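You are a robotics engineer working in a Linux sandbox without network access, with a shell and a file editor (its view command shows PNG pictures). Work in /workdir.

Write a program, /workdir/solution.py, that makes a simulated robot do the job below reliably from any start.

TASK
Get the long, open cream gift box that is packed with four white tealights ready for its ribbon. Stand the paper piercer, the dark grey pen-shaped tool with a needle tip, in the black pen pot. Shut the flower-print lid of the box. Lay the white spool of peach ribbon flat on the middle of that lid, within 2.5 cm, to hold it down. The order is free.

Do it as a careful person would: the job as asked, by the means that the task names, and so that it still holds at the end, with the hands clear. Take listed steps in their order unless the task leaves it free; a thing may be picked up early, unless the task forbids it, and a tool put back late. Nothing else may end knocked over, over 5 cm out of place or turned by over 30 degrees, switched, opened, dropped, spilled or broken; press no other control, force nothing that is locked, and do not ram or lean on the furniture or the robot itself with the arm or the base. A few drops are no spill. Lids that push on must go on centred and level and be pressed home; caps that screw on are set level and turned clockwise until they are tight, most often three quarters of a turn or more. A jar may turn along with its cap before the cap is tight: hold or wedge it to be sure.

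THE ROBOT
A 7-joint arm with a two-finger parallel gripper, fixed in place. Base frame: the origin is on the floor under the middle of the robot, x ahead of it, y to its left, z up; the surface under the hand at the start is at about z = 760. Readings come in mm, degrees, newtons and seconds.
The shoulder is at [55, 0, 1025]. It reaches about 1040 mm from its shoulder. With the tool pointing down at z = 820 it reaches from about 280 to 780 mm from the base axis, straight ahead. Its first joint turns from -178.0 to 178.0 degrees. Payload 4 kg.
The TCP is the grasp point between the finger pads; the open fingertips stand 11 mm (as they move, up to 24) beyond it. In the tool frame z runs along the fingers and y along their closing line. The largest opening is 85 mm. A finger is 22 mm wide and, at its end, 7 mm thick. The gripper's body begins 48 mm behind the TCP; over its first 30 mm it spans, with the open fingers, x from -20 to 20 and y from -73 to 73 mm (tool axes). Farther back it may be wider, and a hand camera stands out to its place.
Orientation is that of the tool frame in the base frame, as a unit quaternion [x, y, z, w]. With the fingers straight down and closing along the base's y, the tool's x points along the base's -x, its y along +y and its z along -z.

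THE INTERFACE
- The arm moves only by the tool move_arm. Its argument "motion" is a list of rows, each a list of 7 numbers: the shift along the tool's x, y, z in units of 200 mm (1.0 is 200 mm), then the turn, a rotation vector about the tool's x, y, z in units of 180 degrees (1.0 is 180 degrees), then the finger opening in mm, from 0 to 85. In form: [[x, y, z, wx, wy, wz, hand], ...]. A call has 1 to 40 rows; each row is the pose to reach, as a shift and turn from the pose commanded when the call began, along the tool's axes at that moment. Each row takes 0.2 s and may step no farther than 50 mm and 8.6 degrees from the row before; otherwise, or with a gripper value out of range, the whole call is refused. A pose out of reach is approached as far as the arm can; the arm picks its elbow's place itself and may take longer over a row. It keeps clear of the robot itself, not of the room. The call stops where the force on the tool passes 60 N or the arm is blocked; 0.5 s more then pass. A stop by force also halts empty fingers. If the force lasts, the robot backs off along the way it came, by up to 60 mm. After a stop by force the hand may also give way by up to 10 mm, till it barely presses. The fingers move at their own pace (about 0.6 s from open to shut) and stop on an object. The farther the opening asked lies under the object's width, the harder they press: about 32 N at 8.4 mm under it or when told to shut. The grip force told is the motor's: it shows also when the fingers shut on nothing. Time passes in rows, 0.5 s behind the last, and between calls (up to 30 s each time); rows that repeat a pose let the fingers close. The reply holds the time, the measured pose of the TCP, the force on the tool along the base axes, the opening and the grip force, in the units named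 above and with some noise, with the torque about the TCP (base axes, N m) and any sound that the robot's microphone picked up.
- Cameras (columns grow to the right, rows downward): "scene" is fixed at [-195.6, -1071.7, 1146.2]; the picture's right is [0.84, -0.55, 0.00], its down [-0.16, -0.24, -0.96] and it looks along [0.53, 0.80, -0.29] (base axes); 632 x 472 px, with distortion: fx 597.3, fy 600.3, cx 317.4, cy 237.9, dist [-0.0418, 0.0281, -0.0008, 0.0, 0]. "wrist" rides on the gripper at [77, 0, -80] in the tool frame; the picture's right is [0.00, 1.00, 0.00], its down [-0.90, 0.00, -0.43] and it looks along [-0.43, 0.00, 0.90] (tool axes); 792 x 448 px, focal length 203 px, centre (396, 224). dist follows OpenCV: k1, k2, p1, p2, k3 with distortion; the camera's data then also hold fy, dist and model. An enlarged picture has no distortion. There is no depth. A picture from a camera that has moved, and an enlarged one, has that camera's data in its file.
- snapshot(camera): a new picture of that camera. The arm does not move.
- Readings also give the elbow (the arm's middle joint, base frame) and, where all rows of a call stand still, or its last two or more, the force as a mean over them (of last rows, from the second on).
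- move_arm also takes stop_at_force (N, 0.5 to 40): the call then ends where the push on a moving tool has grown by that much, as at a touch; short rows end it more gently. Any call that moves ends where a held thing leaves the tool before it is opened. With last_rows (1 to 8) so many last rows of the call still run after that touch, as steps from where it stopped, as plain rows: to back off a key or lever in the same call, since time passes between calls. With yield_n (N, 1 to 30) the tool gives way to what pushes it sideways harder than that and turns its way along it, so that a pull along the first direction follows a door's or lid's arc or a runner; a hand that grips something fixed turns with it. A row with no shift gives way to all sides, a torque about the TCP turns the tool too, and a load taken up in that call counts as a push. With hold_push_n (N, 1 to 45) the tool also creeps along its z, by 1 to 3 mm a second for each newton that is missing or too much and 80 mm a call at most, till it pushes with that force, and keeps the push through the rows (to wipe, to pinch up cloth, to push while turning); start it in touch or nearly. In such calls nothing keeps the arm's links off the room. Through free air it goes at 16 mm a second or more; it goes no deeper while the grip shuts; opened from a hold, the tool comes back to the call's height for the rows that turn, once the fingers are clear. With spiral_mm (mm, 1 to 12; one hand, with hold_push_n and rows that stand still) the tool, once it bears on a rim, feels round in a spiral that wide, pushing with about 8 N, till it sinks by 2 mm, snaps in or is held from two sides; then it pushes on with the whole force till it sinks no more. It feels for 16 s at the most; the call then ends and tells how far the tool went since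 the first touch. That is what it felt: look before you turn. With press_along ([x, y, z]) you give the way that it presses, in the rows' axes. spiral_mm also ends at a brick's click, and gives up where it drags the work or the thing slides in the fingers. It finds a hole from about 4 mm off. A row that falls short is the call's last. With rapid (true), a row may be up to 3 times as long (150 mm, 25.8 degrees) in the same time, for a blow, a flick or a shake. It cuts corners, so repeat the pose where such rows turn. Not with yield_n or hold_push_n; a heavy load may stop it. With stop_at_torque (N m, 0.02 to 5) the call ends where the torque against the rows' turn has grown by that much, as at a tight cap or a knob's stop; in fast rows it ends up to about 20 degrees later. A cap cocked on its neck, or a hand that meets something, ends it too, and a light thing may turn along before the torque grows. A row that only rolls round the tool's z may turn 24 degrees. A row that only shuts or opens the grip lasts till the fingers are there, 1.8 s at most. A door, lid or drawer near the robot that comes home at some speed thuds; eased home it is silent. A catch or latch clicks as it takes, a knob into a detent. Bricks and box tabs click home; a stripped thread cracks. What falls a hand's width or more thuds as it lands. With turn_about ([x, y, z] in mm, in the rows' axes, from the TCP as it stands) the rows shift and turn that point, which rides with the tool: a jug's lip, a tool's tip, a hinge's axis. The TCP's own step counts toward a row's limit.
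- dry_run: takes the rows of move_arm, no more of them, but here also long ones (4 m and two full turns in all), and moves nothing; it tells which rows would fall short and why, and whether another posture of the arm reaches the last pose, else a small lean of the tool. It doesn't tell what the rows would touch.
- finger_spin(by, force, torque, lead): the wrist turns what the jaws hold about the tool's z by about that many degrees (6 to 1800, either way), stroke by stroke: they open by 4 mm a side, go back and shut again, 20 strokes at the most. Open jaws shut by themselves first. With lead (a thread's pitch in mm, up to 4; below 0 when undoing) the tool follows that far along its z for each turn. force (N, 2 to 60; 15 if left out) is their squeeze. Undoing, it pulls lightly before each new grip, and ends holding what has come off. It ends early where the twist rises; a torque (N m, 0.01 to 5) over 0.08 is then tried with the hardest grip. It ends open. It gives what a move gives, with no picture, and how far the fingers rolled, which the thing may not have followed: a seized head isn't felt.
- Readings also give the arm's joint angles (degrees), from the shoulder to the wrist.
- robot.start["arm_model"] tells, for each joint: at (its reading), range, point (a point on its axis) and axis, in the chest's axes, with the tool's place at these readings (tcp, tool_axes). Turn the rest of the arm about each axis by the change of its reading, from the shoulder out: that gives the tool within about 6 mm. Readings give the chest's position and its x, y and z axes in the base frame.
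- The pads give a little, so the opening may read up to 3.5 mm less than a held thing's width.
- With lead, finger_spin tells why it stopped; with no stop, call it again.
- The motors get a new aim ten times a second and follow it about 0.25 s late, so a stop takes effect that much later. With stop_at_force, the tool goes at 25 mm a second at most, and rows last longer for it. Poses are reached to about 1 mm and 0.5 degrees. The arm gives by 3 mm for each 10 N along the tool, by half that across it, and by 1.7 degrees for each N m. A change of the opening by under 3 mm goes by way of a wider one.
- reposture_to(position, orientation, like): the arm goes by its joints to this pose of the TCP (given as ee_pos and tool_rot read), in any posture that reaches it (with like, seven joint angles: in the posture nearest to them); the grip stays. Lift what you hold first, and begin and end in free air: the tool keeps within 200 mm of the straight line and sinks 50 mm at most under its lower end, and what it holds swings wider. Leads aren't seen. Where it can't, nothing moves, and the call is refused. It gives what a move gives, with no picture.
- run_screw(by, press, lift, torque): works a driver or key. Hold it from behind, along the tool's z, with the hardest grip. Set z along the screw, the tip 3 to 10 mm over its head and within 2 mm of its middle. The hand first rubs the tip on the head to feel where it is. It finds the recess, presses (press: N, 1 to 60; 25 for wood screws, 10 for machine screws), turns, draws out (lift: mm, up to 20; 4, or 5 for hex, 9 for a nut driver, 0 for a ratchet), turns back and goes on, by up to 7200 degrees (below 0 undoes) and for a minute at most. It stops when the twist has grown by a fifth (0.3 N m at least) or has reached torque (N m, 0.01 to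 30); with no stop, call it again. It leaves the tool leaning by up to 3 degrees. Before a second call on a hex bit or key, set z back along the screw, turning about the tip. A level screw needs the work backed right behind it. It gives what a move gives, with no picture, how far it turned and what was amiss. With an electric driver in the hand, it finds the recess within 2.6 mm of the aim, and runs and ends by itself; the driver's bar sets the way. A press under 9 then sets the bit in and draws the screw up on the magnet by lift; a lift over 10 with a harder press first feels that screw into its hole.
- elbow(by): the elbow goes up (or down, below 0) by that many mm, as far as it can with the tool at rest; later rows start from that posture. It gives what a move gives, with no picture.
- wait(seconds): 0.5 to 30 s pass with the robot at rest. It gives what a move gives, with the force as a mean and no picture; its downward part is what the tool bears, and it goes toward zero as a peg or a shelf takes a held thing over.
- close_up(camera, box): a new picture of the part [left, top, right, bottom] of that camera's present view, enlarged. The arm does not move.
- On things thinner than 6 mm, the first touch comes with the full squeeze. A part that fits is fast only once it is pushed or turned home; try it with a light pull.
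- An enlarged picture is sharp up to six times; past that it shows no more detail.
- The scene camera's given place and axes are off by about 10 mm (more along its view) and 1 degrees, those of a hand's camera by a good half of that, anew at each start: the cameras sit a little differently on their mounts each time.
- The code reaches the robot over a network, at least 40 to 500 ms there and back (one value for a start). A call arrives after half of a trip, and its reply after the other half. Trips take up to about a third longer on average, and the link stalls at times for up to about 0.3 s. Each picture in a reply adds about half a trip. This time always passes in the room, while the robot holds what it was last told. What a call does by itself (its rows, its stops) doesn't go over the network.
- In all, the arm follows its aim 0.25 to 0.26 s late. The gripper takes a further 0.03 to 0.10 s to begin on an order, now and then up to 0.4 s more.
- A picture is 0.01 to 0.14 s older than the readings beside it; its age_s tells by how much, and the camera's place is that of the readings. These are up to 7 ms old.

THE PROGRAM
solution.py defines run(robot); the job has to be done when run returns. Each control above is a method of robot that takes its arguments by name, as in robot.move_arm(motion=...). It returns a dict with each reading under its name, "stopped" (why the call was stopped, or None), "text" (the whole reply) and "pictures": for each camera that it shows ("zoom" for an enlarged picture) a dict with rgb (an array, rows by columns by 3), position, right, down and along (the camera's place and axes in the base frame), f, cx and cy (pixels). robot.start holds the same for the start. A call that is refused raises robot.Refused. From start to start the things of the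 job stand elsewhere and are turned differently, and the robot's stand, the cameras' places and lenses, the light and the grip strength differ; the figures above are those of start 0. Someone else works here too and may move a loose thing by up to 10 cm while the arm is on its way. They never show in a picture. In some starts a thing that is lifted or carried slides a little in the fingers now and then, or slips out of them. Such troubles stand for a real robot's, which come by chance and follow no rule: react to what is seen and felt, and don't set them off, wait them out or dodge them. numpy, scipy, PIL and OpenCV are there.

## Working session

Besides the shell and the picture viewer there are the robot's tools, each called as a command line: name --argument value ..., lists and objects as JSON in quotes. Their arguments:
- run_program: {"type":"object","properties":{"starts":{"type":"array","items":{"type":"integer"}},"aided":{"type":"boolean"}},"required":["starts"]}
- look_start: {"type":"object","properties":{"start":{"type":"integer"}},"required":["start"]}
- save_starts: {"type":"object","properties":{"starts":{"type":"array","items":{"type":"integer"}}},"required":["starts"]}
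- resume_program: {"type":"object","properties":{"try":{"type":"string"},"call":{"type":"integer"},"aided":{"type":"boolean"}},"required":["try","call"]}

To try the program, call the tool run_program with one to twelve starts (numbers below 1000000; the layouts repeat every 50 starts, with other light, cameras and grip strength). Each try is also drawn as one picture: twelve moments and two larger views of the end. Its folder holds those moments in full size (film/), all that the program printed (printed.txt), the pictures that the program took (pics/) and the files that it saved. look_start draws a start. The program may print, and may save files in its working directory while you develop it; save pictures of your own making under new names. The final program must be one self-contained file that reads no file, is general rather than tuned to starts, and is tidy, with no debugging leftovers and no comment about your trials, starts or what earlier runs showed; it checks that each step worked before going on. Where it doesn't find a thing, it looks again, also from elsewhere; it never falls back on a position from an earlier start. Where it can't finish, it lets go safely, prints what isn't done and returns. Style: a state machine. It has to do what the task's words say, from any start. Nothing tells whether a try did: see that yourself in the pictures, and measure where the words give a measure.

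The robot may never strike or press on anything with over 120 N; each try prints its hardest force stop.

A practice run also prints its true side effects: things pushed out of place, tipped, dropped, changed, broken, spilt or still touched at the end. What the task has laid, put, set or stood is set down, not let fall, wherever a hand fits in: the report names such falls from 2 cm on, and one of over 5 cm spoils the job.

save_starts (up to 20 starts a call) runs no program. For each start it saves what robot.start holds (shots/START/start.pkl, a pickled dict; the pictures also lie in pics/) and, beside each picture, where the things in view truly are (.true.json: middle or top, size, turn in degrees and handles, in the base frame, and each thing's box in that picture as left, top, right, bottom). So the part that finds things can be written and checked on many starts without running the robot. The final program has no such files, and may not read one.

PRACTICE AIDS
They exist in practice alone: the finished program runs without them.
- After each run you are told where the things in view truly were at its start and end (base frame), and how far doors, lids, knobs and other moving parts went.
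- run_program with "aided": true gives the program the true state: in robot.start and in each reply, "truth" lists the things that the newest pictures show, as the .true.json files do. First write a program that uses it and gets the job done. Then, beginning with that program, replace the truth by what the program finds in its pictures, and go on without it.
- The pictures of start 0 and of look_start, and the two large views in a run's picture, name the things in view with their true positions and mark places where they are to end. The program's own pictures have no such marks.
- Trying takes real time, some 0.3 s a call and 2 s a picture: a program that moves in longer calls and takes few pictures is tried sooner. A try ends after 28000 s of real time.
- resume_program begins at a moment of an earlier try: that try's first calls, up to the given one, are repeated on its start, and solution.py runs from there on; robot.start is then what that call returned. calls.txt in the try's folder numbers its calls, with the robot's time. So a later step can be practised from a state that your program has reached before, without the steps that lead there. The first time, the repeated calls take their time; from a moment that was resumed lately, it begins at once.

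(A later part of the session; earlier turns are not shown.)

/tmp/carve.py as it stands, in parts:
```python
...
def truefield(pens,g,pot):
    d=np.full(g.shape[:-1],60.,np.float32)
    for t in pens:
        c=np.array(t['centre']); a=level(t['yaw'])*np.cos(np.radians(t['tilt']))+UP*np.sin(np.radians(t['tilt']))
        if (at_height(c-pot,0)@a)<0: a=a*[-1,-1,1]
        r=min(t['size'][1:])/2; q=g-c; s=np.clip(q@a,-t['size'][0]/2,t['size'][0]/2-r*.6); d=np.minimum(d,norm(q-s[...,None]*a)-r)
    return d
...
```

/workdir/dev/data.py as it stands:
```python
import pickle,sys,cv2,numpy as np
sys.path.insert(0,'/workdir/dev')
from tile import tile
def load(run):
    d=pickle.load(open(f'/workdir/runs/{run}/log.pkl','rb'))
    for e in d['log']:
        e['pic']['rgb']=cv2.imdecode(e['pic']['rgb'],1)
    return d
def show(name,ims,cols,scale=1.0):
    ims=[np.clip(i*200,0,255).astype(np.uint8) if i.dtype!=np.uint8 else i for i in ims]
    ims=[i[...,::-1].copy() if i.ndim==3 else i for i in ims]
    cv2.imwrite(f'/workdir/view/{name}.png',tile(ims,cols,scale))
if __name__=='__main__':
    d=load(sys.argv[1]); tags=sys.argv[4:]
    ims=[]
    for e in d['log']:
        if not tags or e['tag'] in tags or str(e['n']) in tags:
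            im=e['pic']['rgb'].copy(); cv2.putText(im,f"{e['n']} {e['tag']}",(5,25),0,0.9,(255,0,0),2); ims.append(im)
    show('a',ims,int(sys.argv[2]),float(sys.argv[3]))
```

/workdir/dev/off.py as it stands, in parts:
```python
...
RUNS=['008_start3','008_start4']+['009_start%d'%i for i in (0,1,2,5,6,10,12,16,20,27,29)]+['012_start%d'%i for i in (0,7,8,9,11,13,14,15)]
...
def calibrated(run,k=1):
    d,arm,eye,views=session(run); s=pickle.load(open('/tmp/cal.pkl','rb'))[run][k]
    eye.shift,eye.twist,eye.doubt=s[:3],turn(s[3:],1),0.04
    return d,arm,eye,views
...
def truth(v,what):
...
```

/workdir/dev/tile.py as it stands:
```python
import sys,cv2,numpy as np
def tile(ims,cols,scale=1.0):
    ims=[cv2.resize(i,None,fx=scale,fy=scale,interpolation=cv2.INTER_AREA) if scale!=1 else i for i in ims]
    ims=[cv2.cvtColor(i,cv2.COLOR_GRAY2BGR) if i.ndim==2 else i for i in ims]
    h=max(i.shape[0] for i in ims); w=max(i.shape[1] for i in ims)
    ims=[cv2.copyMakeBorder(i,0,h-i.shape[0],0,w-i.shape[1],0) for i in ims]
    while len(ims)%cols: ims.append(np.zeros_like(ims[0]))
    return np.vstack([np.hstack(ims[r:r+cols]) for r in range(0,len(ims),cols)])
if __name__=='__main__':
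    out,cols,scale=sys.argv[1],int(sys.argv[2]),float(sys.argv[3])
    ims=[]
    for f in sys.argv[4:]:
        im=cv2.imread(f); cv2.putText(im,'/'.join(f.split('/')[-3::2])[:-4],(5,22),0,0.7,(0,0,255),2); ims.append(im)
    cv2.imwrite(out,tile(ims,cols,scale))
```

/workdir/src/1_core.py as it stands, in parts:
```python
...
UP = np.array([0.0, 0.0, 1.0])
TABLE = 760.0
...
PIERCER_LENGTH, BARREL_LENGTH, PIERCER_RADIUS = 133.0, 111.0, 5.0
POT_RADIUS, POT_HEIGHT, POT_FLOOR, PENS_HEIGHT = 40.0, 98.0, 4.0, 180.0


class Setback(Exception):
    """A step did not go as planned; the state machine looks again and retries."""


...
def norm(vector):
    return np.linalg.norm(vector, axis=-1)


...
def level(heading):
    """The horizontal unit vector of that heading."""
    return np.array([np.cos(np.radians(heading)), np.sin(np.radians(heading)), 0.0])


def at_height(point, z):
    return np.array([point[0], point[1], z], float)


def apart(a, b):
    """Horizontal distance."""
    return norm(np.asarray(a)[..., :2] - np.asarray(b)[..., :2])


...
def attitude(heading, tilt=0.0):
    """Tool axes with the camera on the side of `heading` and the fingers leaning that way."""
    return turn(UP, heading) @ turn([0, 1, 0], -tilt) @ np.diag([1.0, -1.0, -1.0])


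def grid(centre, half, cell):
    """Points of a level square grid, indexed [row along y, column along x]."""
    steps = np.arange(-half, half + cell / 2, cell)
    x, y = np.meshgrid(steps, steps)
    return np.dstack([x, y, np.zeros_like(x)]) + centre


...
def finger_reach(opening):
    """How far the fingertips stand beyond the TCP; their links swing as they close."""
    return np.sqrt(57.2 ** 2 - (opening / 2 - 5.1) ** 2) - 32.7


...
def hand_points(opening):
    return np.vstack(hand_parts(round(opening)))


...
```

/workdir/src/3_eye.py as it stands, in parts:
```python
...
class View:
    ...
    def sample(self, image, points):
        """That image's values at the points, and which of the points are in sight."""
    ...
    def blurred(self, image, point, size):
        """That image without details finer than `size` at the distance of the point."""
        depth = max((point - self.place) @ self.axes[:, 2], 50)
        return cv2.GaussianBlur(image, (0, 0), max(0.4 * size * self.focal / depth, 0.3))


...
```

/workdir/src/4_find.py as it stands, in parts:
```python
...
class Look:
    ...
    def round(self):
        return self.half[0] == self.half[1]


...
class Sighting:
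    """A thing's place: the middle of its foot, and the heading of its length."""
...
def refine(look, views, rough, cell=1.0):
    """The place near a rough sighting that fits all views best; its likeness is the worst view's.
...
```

View /workdir/view/a.png

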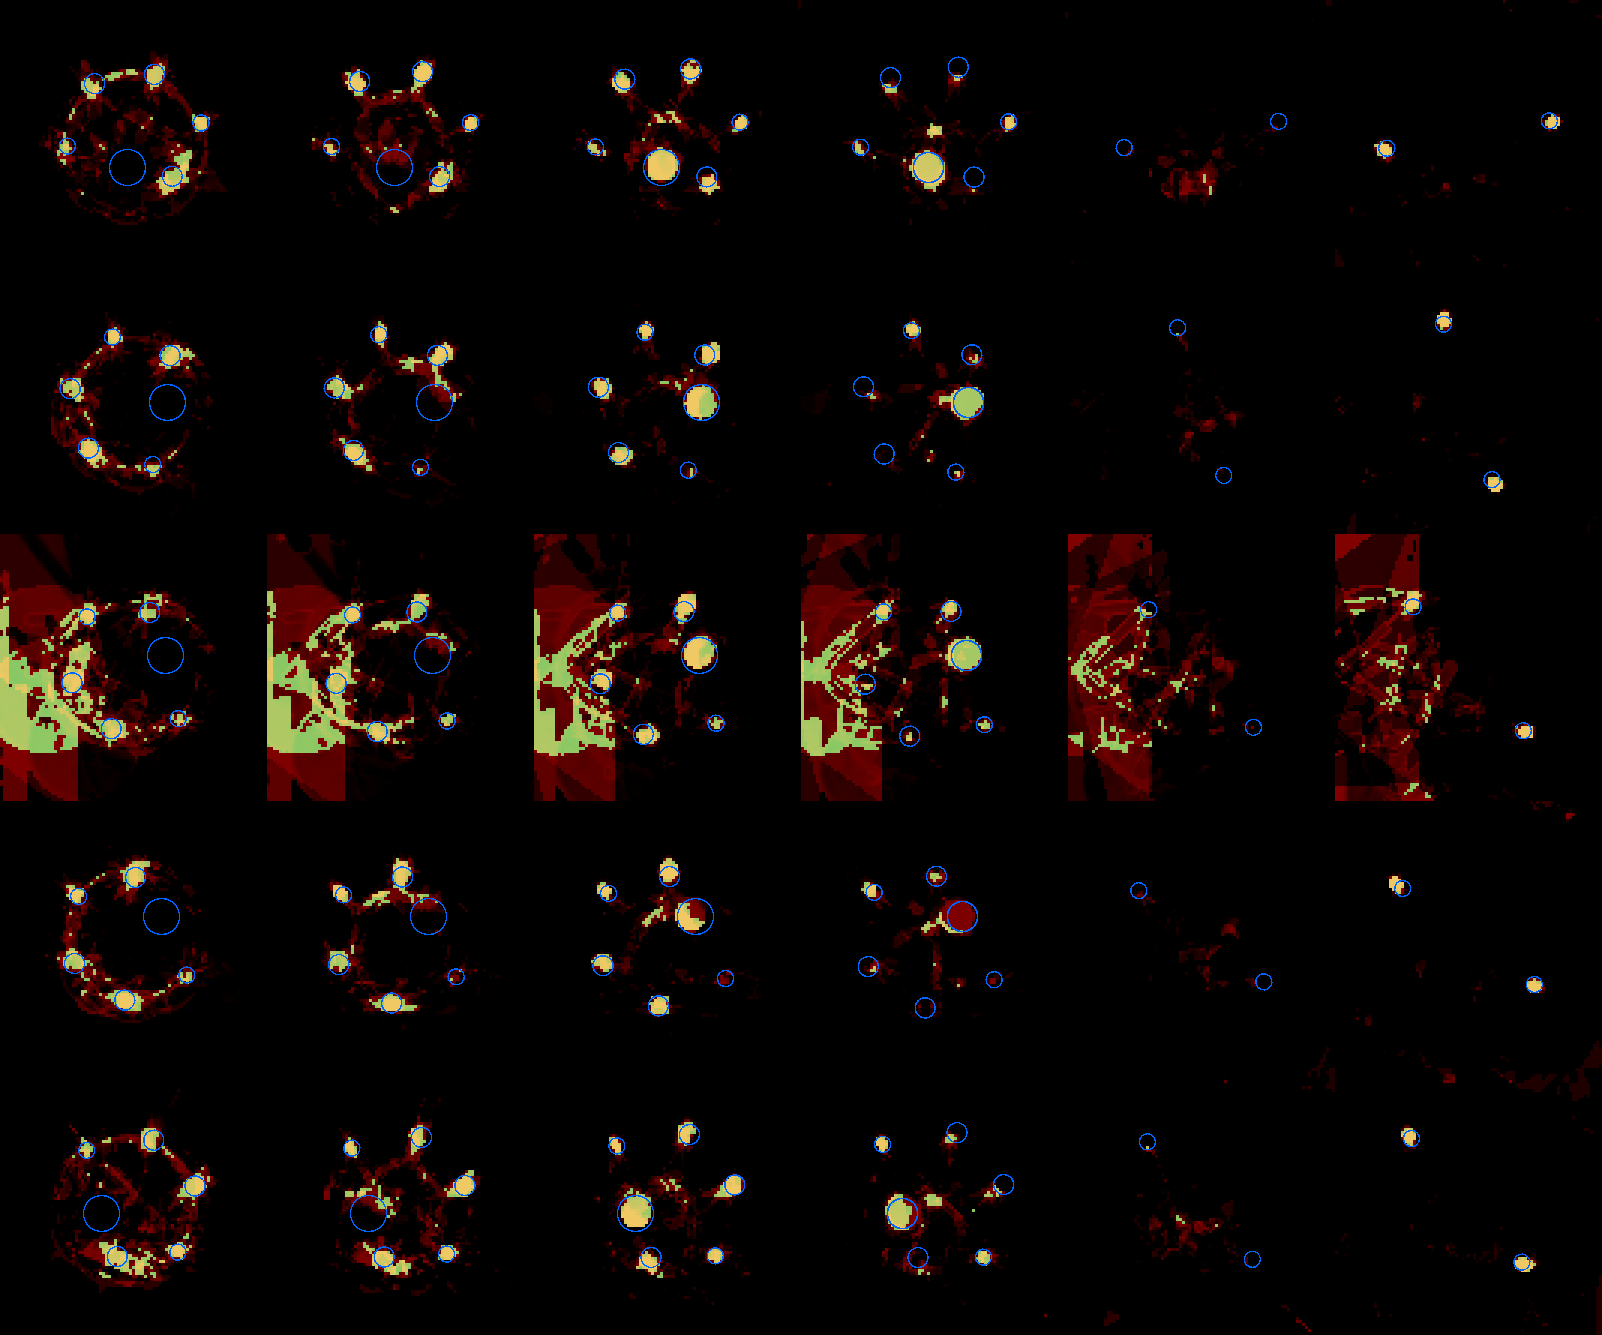

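```bash
cd /workdir; cat > src/5_pot.py <<'EOF'


# --------------------------------------------------------------------------
# A way between the pens
# --------------------------------------------------------------------------

def backdrop_mask(view, pot):
    """Where a picture shows the pale table or the wooden floor, also through the pot's mesh."""
    hue, saturation, value = cv2.split(cv2.cvtColor(cv2.GaussianBlur(view.colour, (0, 0), 0.7), cv2.COLOR_RGB2HSV))
    pale = (saturation < 0.28) & (value > 0.42)
    wooden = (abs(hue - 28) < 12) & (saturation < 0.62) & (value > 0.3)
    wire = np.ones((int(1.1 * view.focal / norm(pot + UP * POT_HEIGHT - view.place)) * 2 + 1,) * 2, np.uint8)
    mask = cv2.morphologyEx((pale | wooden).astype(np.uint8), cv2.MORPH_CLOSE, wire)
    return cv2.morphologyEx(mask, cv2.MORPH_OPEN, wire).astype(np.float32)


def fanning(height):
    """Pens lean outward on the rim: how far apart they are at that height, against at the rim."""
    return (height + 150) / (POT_HEIGHT + 150)


def pen_tops(views, pot, half, cell):
    """The height of what stands in each leaning column: there all views see one and the same colour."""
    heights = np.arange(POT_HEIGHT + 6, PENS_HEIGHT, 2.0)
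    voxels = np.array([grid(np.zeros(3), half, cell) * fanning(z) + pot + UP * z for z in heights])
    tints, things, seen = [], [], []
    for view in views:
        colour = view.blurred(view.colour, pot + UP * POT_HEIGHT, 2.0)
        tints.append(view.sample(colour / (colour.sum(axis=2, keepdims=True) + 0.15), voxels)[0])
        backdrop, in_sight = view.sample(backdrop_mask(view, pot), voxels)
        things.append((1 - backdrop) * in_sight)
        seen.append(in_sight)
    tints, things, seen = np.array(tints), np.array(things), np.sum(seen, axis=0)
    agreeing = np.max([thing * np.sum(things * np.exp(-(norm(tints - tint) / 0.12) ** 2), axis=0)
                       for tint, thing in zip(tints, things)], axis=0)
    solidity = (agreeing - 0.5 * (seen - things.sum(axis=0))) / np.maximum(seen, 4)
    solid = ndimage.gaussian_filter(solidity, (1.6, 0.7, 0.7), mode="nearest") > 0.42
    solid = ndimage.binary_opening(solid, np.ones((3, 2, 2)))
    return np.max(solid * heights[:, None, None], axis=0)


class PotRoom:
    """How much room there is at each place in and over the pot."""
    HALF, CELL, TOP = 96.0, 1.5, 240.0

    def __init__(self, views, pot):
        self.pot = pot
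        self.tops = pen_tops(views, pot, 60.0, self.CELL).astype(np.float32)
        tops = cv2.dilate(self.tops, cv2.getStructuringElement(cv2.MORPH_CROSS, (3, 3)))
        flat = grid(np.zeros(3), self.HALF, self.CELL)
        wall = abs(norm(flat) - POT_RADIUS + 1) < 2.5
        solid = []
        for z in np.arange(0, self.TOP + 1, self.CELL):
            columns = ((flat[..., :2] / fanning(z) + 60.0) / self.CELL).astype(np.float32)
            top = cv2.remap(tops, columns, None, cv2.INTER_NEAREST)
            solid.append((top > 0) & (z <= top + 9) | wall & (z <= POT_HEIGHT))
        self.room = (ndimage.distance_transform_edt(~np.array(solid)) * self.CELL).astype(np.float32)

    def at(self, offsets):
        """The room at those offsets from the middle of the pot's foot."""
        cells = np.rint((offsets + [self.HALF, self.HALF, 0]) / self.CELL).astype(np.int32)
        x, y, z = np.moveaxis(np.clip(cells, 0, np.array(self.room.shape[::-1]) - 1), -1, 0)
        return self.room[z, y, x]


@dataclass(frozen=True)
class BackGrip:
    """The lying piercer taken near its back end, with the fingers leaning toward its needle."""
    tilt: float

    @property
    def along(self):
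        return np.array([np.cos(np.radians(self.tilt)), 0.0, np.sin(np.radians(self.tilt))])

    def point(self, from_needle):
        """Places on the held piercer's axis, in tool axes."""
        above = np.cross([0.0, 1.0, 0.0], self.along)
        pinch = np.array([-11.0, 0.0, finger_reach(2 * PIERCER_RADIUS)]) + above * (PIERCER_RADIUS - 0.5)
        return pinch + np.multiply.outer(PIERCER_LENGTH - BACK_HOLD - np.asarray(from_needle), self.along)


@dataclass
class Insertion:
    """The tool's pose with the needle just over the pot's floor; it gets there from straight above."""
    grip: BackGrip
    position: np.ndarray
    axes: np.ndarray
    room: float


def plan_insertions(arm, pens, grips):
    """Ways to stand the piercer in the pot, the one with most room and least strain first."""
    hand = hand_points(LET_GO)
    hand = hand[hand[:, 2] > -85]
    stations = np.arange(0.0, PIERCER_LENGTH, 4.0)
    radii = np.concatenate([np.zeros(len(hand)), np.interp(stations, [0, 21, 22, 45], [0.5, 0.5, 3, 5])])
    spots = np.array([(x, y, POT_FLOOR + z) for x, y, z in product(range(-12, 13, 2), range(-12, 13, 2), (0, 5, 10))
                      if np.hypot(x, y) <= 12], np.float32)
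    plans = []
    for grip, heading, lean in product(grips, range(0, 360, 10), (-5, 0, 5, 10, 15)):
        axes = attitude(heading, grip.tilt - 90 + lean)
        position = pens.pot - axes @ grip.point(0)
        strain = max(arm.strain(position + UP * z, axes) for z in (POT_FLOOR, 100, OVER_PENS))
        if strain == np.inf:
            continue
        offsets = ((np.vstack([hand, grip.point(stations)]) - grip.point(0)) @ axes.T).astype(np.float32)
        near = pens.at(offsets + UP * 9) < 26
        room = (pens.at(offsets[near] + spots[:, None]) - radii[near]).min(axis=1)
        merit = np.minimum(room, 5) - 0.15 * (spots[:, 2] - POT_FLOOR) - 0.3 * strain
        best = merit.argmax()
        plans.append((merit[best], Insertion(grip, position + spots[best], axes, room[best])))
    return [plan for _, plan in sorted(plans, key=lambda entry: -entry[0])]
EOF
python - <<'EOF'
s=open('/workdir/src/1_core.py').read()
s=s.replace("40.0, 98.0, 4.0, 180.0\n","40.0, 98.0, 4.0, 180.0\n\nBACK_HOLD = 16.0                    # from the piercer's back end to the pinch\nOVER_PENS = PENS_HEIGHT + 8         # the needle's height before it goes down\nLET_GO = 15.0                       # the opening that frees the piercer between the pens\n")
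open('/workdir/src/1_core.py','w').write(s)
EOF
cat > /tmp/plan.py <<'EOF'
import sys; sys.path.insert(0,'/workdir/dev'); sys.path.insert(0,'/tmp')
from off import *
from carve import truefield
import time
ims=[]
for run in RUNS[int(sys.argv[1])::2]:
    d,arm,eye,views=calibrated(run); vs=views('pot')[:6]; T=truth(vs[0],'pot').foot; t=time.time()
    pot=at_height(refine(POT_RIM,vs,Sighting(T,0,0)).foot,TABLE); P=PotRoom(vs,pot); t1=time.time()-t
    plans=plan_insertions(arm,P,[BackGrip(60),BackGrip(50)]); pens=vs[-1].e['known']['pens']; sh=T-pot
    o=[]
    for p in (plans[0],[q for q in plans if q.grip.tilt==60][0]):
        H=hand_points(15); H=H[H[:,2]>-85]; st=np.arange(0,133,4.); rad=np.interp(st,[0,21,22,45],[.5,.5,3,5])
        a=min(truefield(pens,H@p.axes.T+p.position+sh+UP*z,T).min() for z in (0,10,20,40)); b=min((truefield(pens,p.grip.point(st)@p.axes.T+p.position+sh+UP*z,T)-rad).min() for z in (0,10,30))
        N=p.position+p.axes@p.grip.point(0)-pot; lean=90-np.degrees(np.arcsin(-(p.axes@p.grip.along)[2]))
        o.append(f"tilt {p.grip.tilt} lean {lean:.0f} z {N[2]-4:.0f} room {p.room:.1f} true hand {a:.1f} body {b:.1f}")
    print(run,len(vs),' | '.join(o),round(t1,1),round(time.time()-t,1),flush=True)
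    im=cv2.resize(np.dstack([np.clip((P.tops-90)/80,0,1.2)]*3),None,fx=3,fy=3,interpolation=cv2.INTER_NEAREST)
    D=truefield(pens,grid(np.zeros(3),60,.5)*fanning(125)+pot+sh+UP*125,T); im[1:-1,1:-1][abs(D)<.35]=(1.2,0,0); ims.append(im)
pickle.dump(ims,open(f'/tmp/ims{sys.argv[1]}.pkl','wb'))
EOF
export OMP_NUM_THREADS=1; (timeout 550 python /tmp/plan.py 0 > /tmp/o0 2>&1 & timeout 550 python /tmp/plan.py 1 > /tmp/o1 2>&1; wait); cat /tmp/o0 /tmp/o1; python -c "
import sys; sys.path.insert(0,'/workdir/dev')
from data import *
show('a',sum([pickle.load(open(f'/tmp/ims{i}.pkl','rb')) for i in (0,1)],[]),7,.95)"
```

```text
008_start3 5 tilt 50 lean 5 z 0 room 1.5 true hand 1.7 body 1.7 | tilt 60 lean 5 z 0 room 1.5 true hand 0.9 body 0.3 0.6 2.1
009_start0 6 tilt 60 lean 0 z 0 room 1.5 true hand 1.2 body 4.4 | tilt 60 lean 0 z 0 room 1.5 true hand 1.2 body 4.4 0.6 3.4
009_start2 6 tilt 50 lean 5 z 0 room 0.0 true hand -3.7 body 6.6 | tilt 60 lean 5 z 0 room 0.0 true hand -4.4 body 4.2 0.6 1.2
009_start6 6 tilt 60 lean 0 z 5 room 1.5 true hand 0.8 body 9.3 | tilt 60 lean 0 z 5 room 1.5 true hand 0.8 body 9.3 0.6 3.5
009_start12 6 tilt 50 lean 5 z 0 room 0.0 true hand -4.9 body 2.7 | tilt 60 lean 5 z 0 room 0.0 true hand -4.9 body 2.7 0.5 2.9
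009_start20 6 tilt 50 lean 5 z 0 room 2.1 true hand 2.2 body 2.2 | tilt 60 lean 5 z 0 room 1.5 true hand 2.2 body 2.2 0.5 3.5
009_start29 6 tilt 60 lean 0 z 0 room 1.5 true hand -0.3 body 4.7 | tilt 60 lean 0 z 0 room 1.5 true hand -0.3 body 4.7 0.6 3.5
012_start7 6 tilt 60 lean 0 z 0 room 1.5 true hand 0.7 body 4.0 | tilt 60 lean 0 z 0 room 1.5 true hand 0.7 body 4.0 0.6 3.1
012_start9 6 tilt 50 lean 5 z 0 room 1.5 true hand 3.1 body 2.4 | tilt 60 lean 5 z 0 room 1.5 true hand 0.5 body 3.3 0.5 1.7
012_start13 6 tilt 60 lean 15 z 0 room 0.0 true hand -7.5 body 2.8 | tilt 60 lean 15 z 0 room 0.0 true hand -7.5 body 2.8 0.6 3.4
012_start15 6 tilt 50 lean 5 z 0 room 0.0 true hand 0.2 body 3.0 | tilt 60 lean 5 z 0 room 0.0 true hand -4.1 body 3.2 0.6 3.0
008_start4 5 tilt 60 lean 0 z 0 room 1.5 true hand -0.2 body 4.4 | tilt 60 lean 0 z 0 room 1.5 true hand -0.2 body 4.4 0.6 3.4
009_start1 6 tilt 60 lean 15 z 0 room 0.0 true hand -7.4 body 4.2 | tilt 60 lean 15 z 0 room 0.0 true hand -7.4 body 4.2 0.5 3.3
009_start5 6 tilt 60 lean 5 z 0 room 1.5 true hand 1.3 body 0.8 | tilt 60 lean 5 z 0 room 1.5 true hand 1.3 body 0.8 0.6 3.3
009_start10 6 tilt 50 lean 5 z 0 room 1.5 true hand 1.0 body 2.2 | tilt 60 lean 5 z 0 room 1.2 true hand 1.1 body 3.5 0.6 3.0
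009_start16 6 tilt 50 lean 5 z 0 room 1.6 true hand 1.8 body 1.6 | tilt 60 lean 5 z 0 room 1.6 true hand 1.8 body 1.6 0.6 2.1
009_start27 6 tilt 60 lean 5 z 0 room 1.5 true hand 2.0 body 5.7 | tilt 60 lean 5 z 0 room 1.5 true hand 2.0 body 5.7 0.6 3.5
012_start0 6 tilt 60 lean 5 z 0 room 1.5 true hand -0.0 body 5.7 | tilt 60 lean 5 z 0 room 1.5 true hand -0.0 body 5.7 0.5 3.4
012_start8 6 tilt 60 lean 15 z 0 room 0.0 true hand -6.1 body 4.1 | tilt 60 lean 15 z 0 room 0.0 true hand -6.1 body 4.1 0.6 3.3
012_start11 6 tilt 50 lean 5 z 0 room 0.0 true hand -3.6 body -0.8 | tilt 60 lean 5 z 0 room 0.0 true hand -4.3 body 1.9 0.6 2.7
012_start14 6 tilt 50 lean 0 z 5 room 1.5 true hand 1.4 body 4.4 | tilt 60 lean 5 z 5 room 0.8 true hand 0.8 body 4.2 0.6 3.0
```

View /workdir/view/a.png

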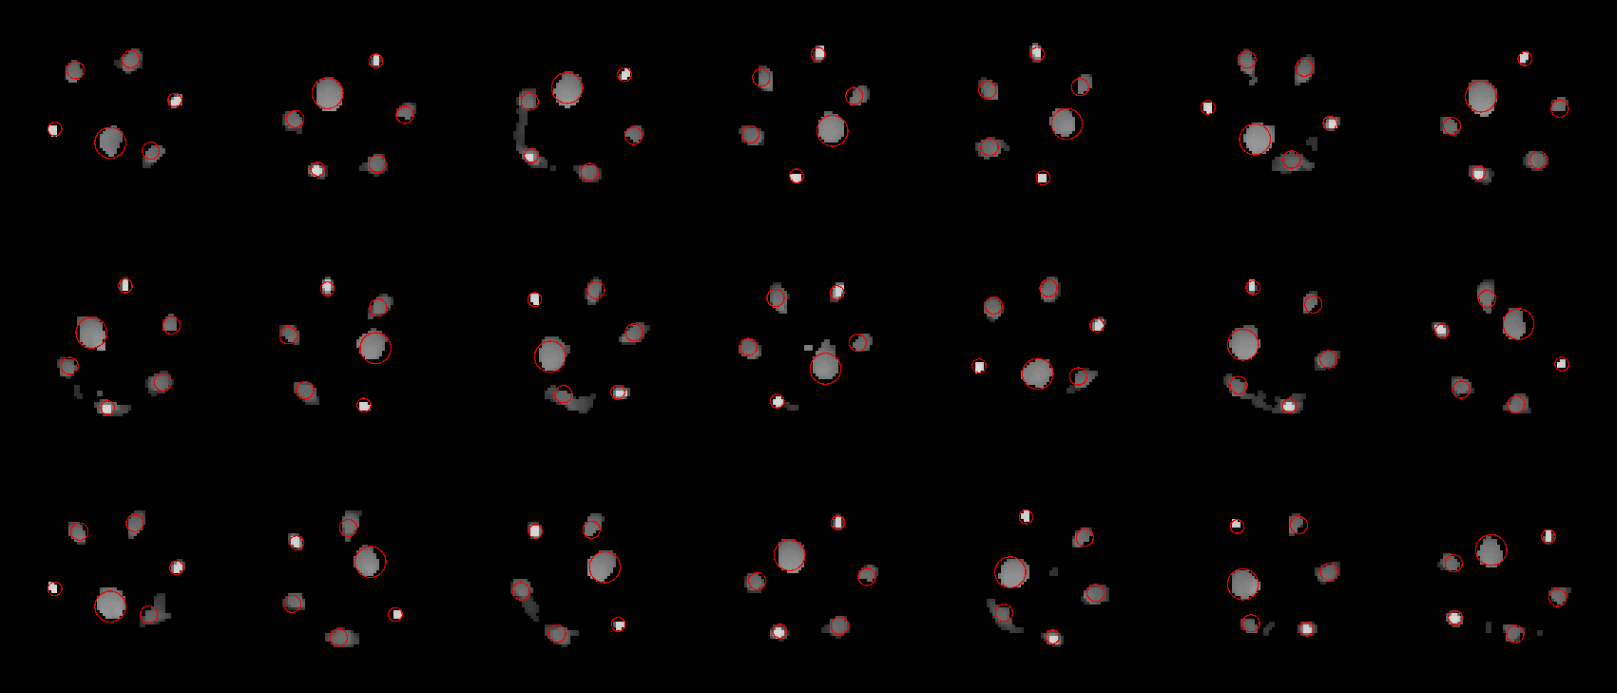

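```bash
cd /workdir; python - <<'EOF'
s=open('src/5_pot.py').read()
a=s.index('def fanning'); b=s.index('@dataclass(frozen=True)\nclass BackGrip')
s=s[:a]+'''def solid_voxels(views, voxels):
    """Where something stands: there all views see one and the same colour, and no backdrop."""
    middle = voxels.mean(axis=(0, 1, 2))
    tints, things, seen = [], [], 0
    for view in views:
        colour = view.blurred(view.colour, middle, 2.0)
        tints.append(view.sample(colour / (colour.sum(axis=2, keepdims=True) + 0.15), voxels)[0])
        backdrop, in_sight = view.sample(backdrop_mask(view, middle), voxels)
        things.append((1 - backdrop) * in_sight)
        seen = seen + in_sight
    tints, things = np.array(tints), np.array(things)
    agreeing = np.max([thing * np.sum(things * np.exp(-(norm(tints - tint) / 0.12) ** 2), axis=0)
                       for tint, thing in zip(tints, things)], axis=0)
    solidity = (agreeing - 0.5 * (seen - things.sum(axis=0))) / np.maximum(seen, 4)
    solid = ndimage.gaussian_filter(solidity, (1.6, 0.7, 0.7), mode="nearest") > 0.42
    return ndimage.binary_opening(solid, np.ones((3, 2, 2)))


@dataclass
class Pen:
    """A stick in the pot, measured from the middle of the pot's foot."""
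    top: np.ndarray
    lean: np.ndarray    # its run for each mm of height
    radius: float


def find_pens(views, pot, cell=1.5):
    """The pens' parts over the rim are sought in columns that fan out as leaning pens do."""
    apex = 150.0
    heights = np.arange(POT_HEIGHT + 12, PENS_HEIGHT + 2, 2.0)
    columns = grid(np.zeros(3), 54, cell)
    voxels = np.array([columns * (z + apex) / (POT_HEIGHT + apex) + UP * z for z in heights])
    solid = solid_voxels(views, voxels + pot)
    taken, pens = solid[3:].any(axis=0), []
    while taken.any():
        depth = ndimage.gaussian_filter(ndimage.distance_transform_edt(taken) * cell, 0.7) * taken
        peak = np.unravel_index(depth.argmax(), depth.shape)
        from_peak = norm(columns - columns[peak])
        points = voxels[solid & (from_peak < depth[peak] + 3)]
        taken &= from_peak > depth[peak] + 5
        if len(points) < 25:
            continue
        middle, height, thick = points.mean(axis=0), points[:, 2].max(), depth[peak] > 5.8
        usual_lean = UP if thick else (middle + UP * apex) / (middle[2] + apex)
        rises = points[:, 2] - middle[2]
        lean = (rises @ (points - middle) / len(points) + 300 * usual_lean) / (rises.var() + 300)
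        radius, unseen_button = (9.5, 0) if thick else (4.0, 0) if height > 155 else (5.3, 12)
        pens.append(Pen(middle + lean * (height + unseen_button - middle[2]), lean, radius))
    return pens


class PotRoom:
    """How much room the pens and the wall leave at each millimetre in and over the pot."""
    HALF, HEIGHT = 90, 220

    def __init__(self, pot, pens):
        self.pot = pot
        flat = grid(np.zeros(3), self.HALF, 1).astype(np.float32)
        self.room = np.empty((self.HEIGHT, *flat.shape[:2]), np.float32)
        for z in range(self.HEIGHT):
            room = np.hypot(norm(flat) - POT_RADIUS + 1, max(z - POT_HEIGHT + 2, 0)) - 2
            for pen in pens:
                over = z - (pen.top[2] - 0.6 * pen.radius)
                beside = apart(flat, pen.top + pen.lean * min(z - pen.top[2], 0))
                room = np.minimum(room, np.hypot(beside, max(over, 0)) - pen.radius)
            self.room[z] = room

    def at(self, offsets):
        """The room at those offsets from the middle of the pot's foot."""
        cells = np.rint(offsets).astype(np.int32) + [self.HALF, self.HALF, 0]
        x, y, z = np.moveaxis(np.clip(cells, 0, np.array(self.room.shape[::-1]) - 1), -1, 0)
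        return self.room[z, y, x]


'''+s[b:]
s=s.replace('view.focal / norm(pot + UP * POT_HEIGHT - view.place)','view.focal / norm(near - view.place)').replace('def backdrop_mask(view, pot):','def backdrop_mask(view, near):')
s=s.replace('(0, 5, 10))','(0, 5, 10, 14))').replace('np.minimum(room, 5) - 0.15 *','np.minimum(room, 5) - 0.12 *').replace('UP * 9) < 26','UP * 11) < 22')
open('src/5_pot.py','w').write(s)
s=open('/tmp/plan.py').read()
s=s.replace('P=PotRoom(vs,pot)','PN=find_pens(vs,pot); P=PotRoom(pot,PN)')
a=s.index('    im=cv2.resize'); s=s[:a]+'''    E=[]
    for q in pens:
        c=np.array(q['centre']); a=level(q['yaw'])*np.cos(np.radians(q['tilt']))+UP*np.sin(np.radians(q['tilt']))
        if (at_height(c-T,0)@a)<0: a=a*[-1,-1,1]
        top=c+a*q['size'][0]/2-T; m=min(PN,key=lambda p:apart(p.top,top)); E.append((apart(m.top,top),m.top[2]-top[2],m.radius-min(q['size'][1:])/2))
    E=np.array(E); print('     n',len(PN),'xy',E[:,0].max().round(1),'z',E[:,1].min().round(),E[:,1].max().round(),'r',abs(E[:,2]).max().round(1))
'''
open('/tmp/plan.py','w').write(s)
EOF
export OMP_NUM_THREADS=1; (timeout 550 python /tmp/plan.py 0 > /tmp/o0 2>&1 & timeout 550 python /tmp/plan.py 1 > /tmp/o1 2>&1; wait); cat /tmp/o0 /tmp/o1 | paste - - | sed 's/true //g; s/_start/_/' 
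```

```text
008_3 5 tilt 50 lean 5 z 0 room 2.9 hand 1.7 body 1.7 | tilt 60 lean 5 z 0 room 2.8 hand 1.7 body 1.7 1.7 3.6	     n 7 xy 5.2 z -1.0 14.0 r 3.7
009_0 6 tilt 60 lean 5 z 0 room 2.7 hand 0.9 body 4.6 | tilt 60 lean 5 z 0 room 2.7 hand 0.9 body 4.6 1.6 5.0	     n 6 xy 3.6 z -0.0 10.0 r 0.5
009_2 6 tilt 60 lean 5 z 0 room 0.3 hand -0.3 body 4.1 | tilt 60 lean 5 z 0 room 0.3 hand -0.3 body 4.1 1.7 2.4	     n 7 xy 3.5 z -1.0 12.0 r 0.5
009_6 6 tilt 50 lean 0 z 0 room 1.8 hand 2.1 body 5.1 | tilt 60 lean 0 z 0 room 1.7 hand 2.3 body 5.1 1.6 4.9	     n 6 xy 5.0 z -1.0 8.0 r 0.5
009_12 6 tilt 60 lean 5 z 0 room 1.8 hand 1.6 body 3.0 | tilt 60 lean 5 z 0 room 1.8 hand 1.6 body 3.0 1.5 4.1	     n 6 xy 5.3 z -1.0 8.0 r 0.5
009_20 6 tilt 50 lean 5 z 0 room 2.6 hand 2.5 body 3.9 | tilt 60 lean 5 z 0 room 2.2 hand 1.2 body 4.1 1.9 5.1	     n 8 xy 3.1 z -2.0 11.0 r 0.5
009_29 6 tilt 50 lean 5 z 0 room 2.2 hand 0.3 body 4.6 | tilt 60 lean 0 z 0 room 2.1 hand 0.5 body 4.7 1.6 4.7	     n 6 xy 3.4 z -2.0 12.0 r 0.5
012_7 6 tilt 50 lean 5 z 0 room 1.6 hand 1.0 body 5.9 | tilt 60 lean 5 z 0 room 1.3 hand 0.9 body 5.9 1.7 4.7	     n 7 xy 3.9 z -1.0 10.0 r 0.5
012_9 6 tilt 60 lean 5 z 0 room 2.7 hand 1.8 body 1.0 | tilt 60 lean 5 z 0 room 2.7 hand 1.8 body 1.0 1.7 3.0	     n 7 xy 4.1 z -1.0 8.0 r 0.5
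012_13 6 tilt 60 lean 5 z 0 room 1.5 hand 2.0 body 2.0 | tilt 60 lean 5 z 0 room 1.5 hand 2.0 body 2.0 1.9 4.9	     n 8 xy 4.1 z -2.0 8.0 r 0.5
012_15 6 tilt 60 lean 5 z 0 room 1.7 hand 0.8 body 4.0 | tilt 60 lean 5 z 0 room 1.7 hand 0.8 body 4.0 2.1 4.7	     n 9 xy 5.1 z -3.0 8.0 r 0.5
008_4 5 tilt 50 lean 5 z 0 room 2.0 hand 0.5 body 5.5 | tilt 60 lean 5 z 0 room 1.8 hand 0.5 body 5.5 1.7 5.7	     n 7 xy 5.3 z -1.0 8.0 r 0.5
009_1 6 tilt 50 lean 5 z 0 room 1.9 hand 2.0 body 6.2 | tilt 60 lean 5 z 0 room 1.9 hand 1.5 body 3.2 2.0 5.2	     n 8 xy 4.1 z -1.0 12.0 r 0.5
009_5 6 tilt 50 lean 5 z 0 room 3.1 hand -0.5 body 0.5 | tilt 60 lean 5 z 0 room 3.1 hand -0.5 body 0.5 2.0 5.1	     n 8 xy 3.7 z -1.0 16.0 r 3.7
009_10 6 tilt 50 lean 5 z 0 room 1.5 hand 1.0 body 2.2 | tilt 60 lean 5 z 0 room 1.3 hand 1.0 body 2.2 1.5 4.0	     n 6 xy 4.0 z -2.0 12.0 r 0.5
009_16 6 tilt 50 lean 5 z 0 room 2.7 hand 1.8 body 1.6 | tilt 60 lean 5 z 0 room 2.6 hand 1.8 body 1.6 1.9 3.6	     n 8 xy 4.3 z -8.0 22.0 r 3.7
009_27 6 tilt 60 lean 5 z 0 room 2.1 hand 1.3 body 4.1 | tilt 60 lean 5 z 0 room 2.1 hand 1.3 body 4.1 1.6 4.6	     n 6 xy 3.9 z -2.0 10.0 r 0.5
012_0 6 tilt 60 lean 5 z 0 room 2.6 hand 0.8 body 6.2 | tilt 60 lean 5 z 0 room 2.6 hand 0.8 body 6.2 1.5 4.7	     n 6 xy 3.5 z -0.0 10.0 r 0.5
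012_8 6 tilt 60 lean 5 z 0 room 1.9 hand 0.6 body 2.5 | tilt 60 lean 5 z 0 room 1.9 hand 0.6 body 2.5 1.7 4.7	     n 7 xy 3.8 z -2.0 10.0 r 0.5
012_11 6 tilt 60 lean 5 z 0 room 1.8 hand 1.4 body 7.3 | tilt 60 lean 5 z 0 room 1.8 hand 1.4 body 7.3 1.6 4.0	     n 6 xy 3.3 z -2.0 12.0 r 0.5
012_14 6 tilt 50 lean 0 z 0 room 1.9 hand 1.0 body 4.8 | tilt 60 lean 5 z 0 room 1.8 hand 0.7 body 4.2 1.5 4.1	     n 6 xy 4.0 z -2.0 18.0 r 3.7
```

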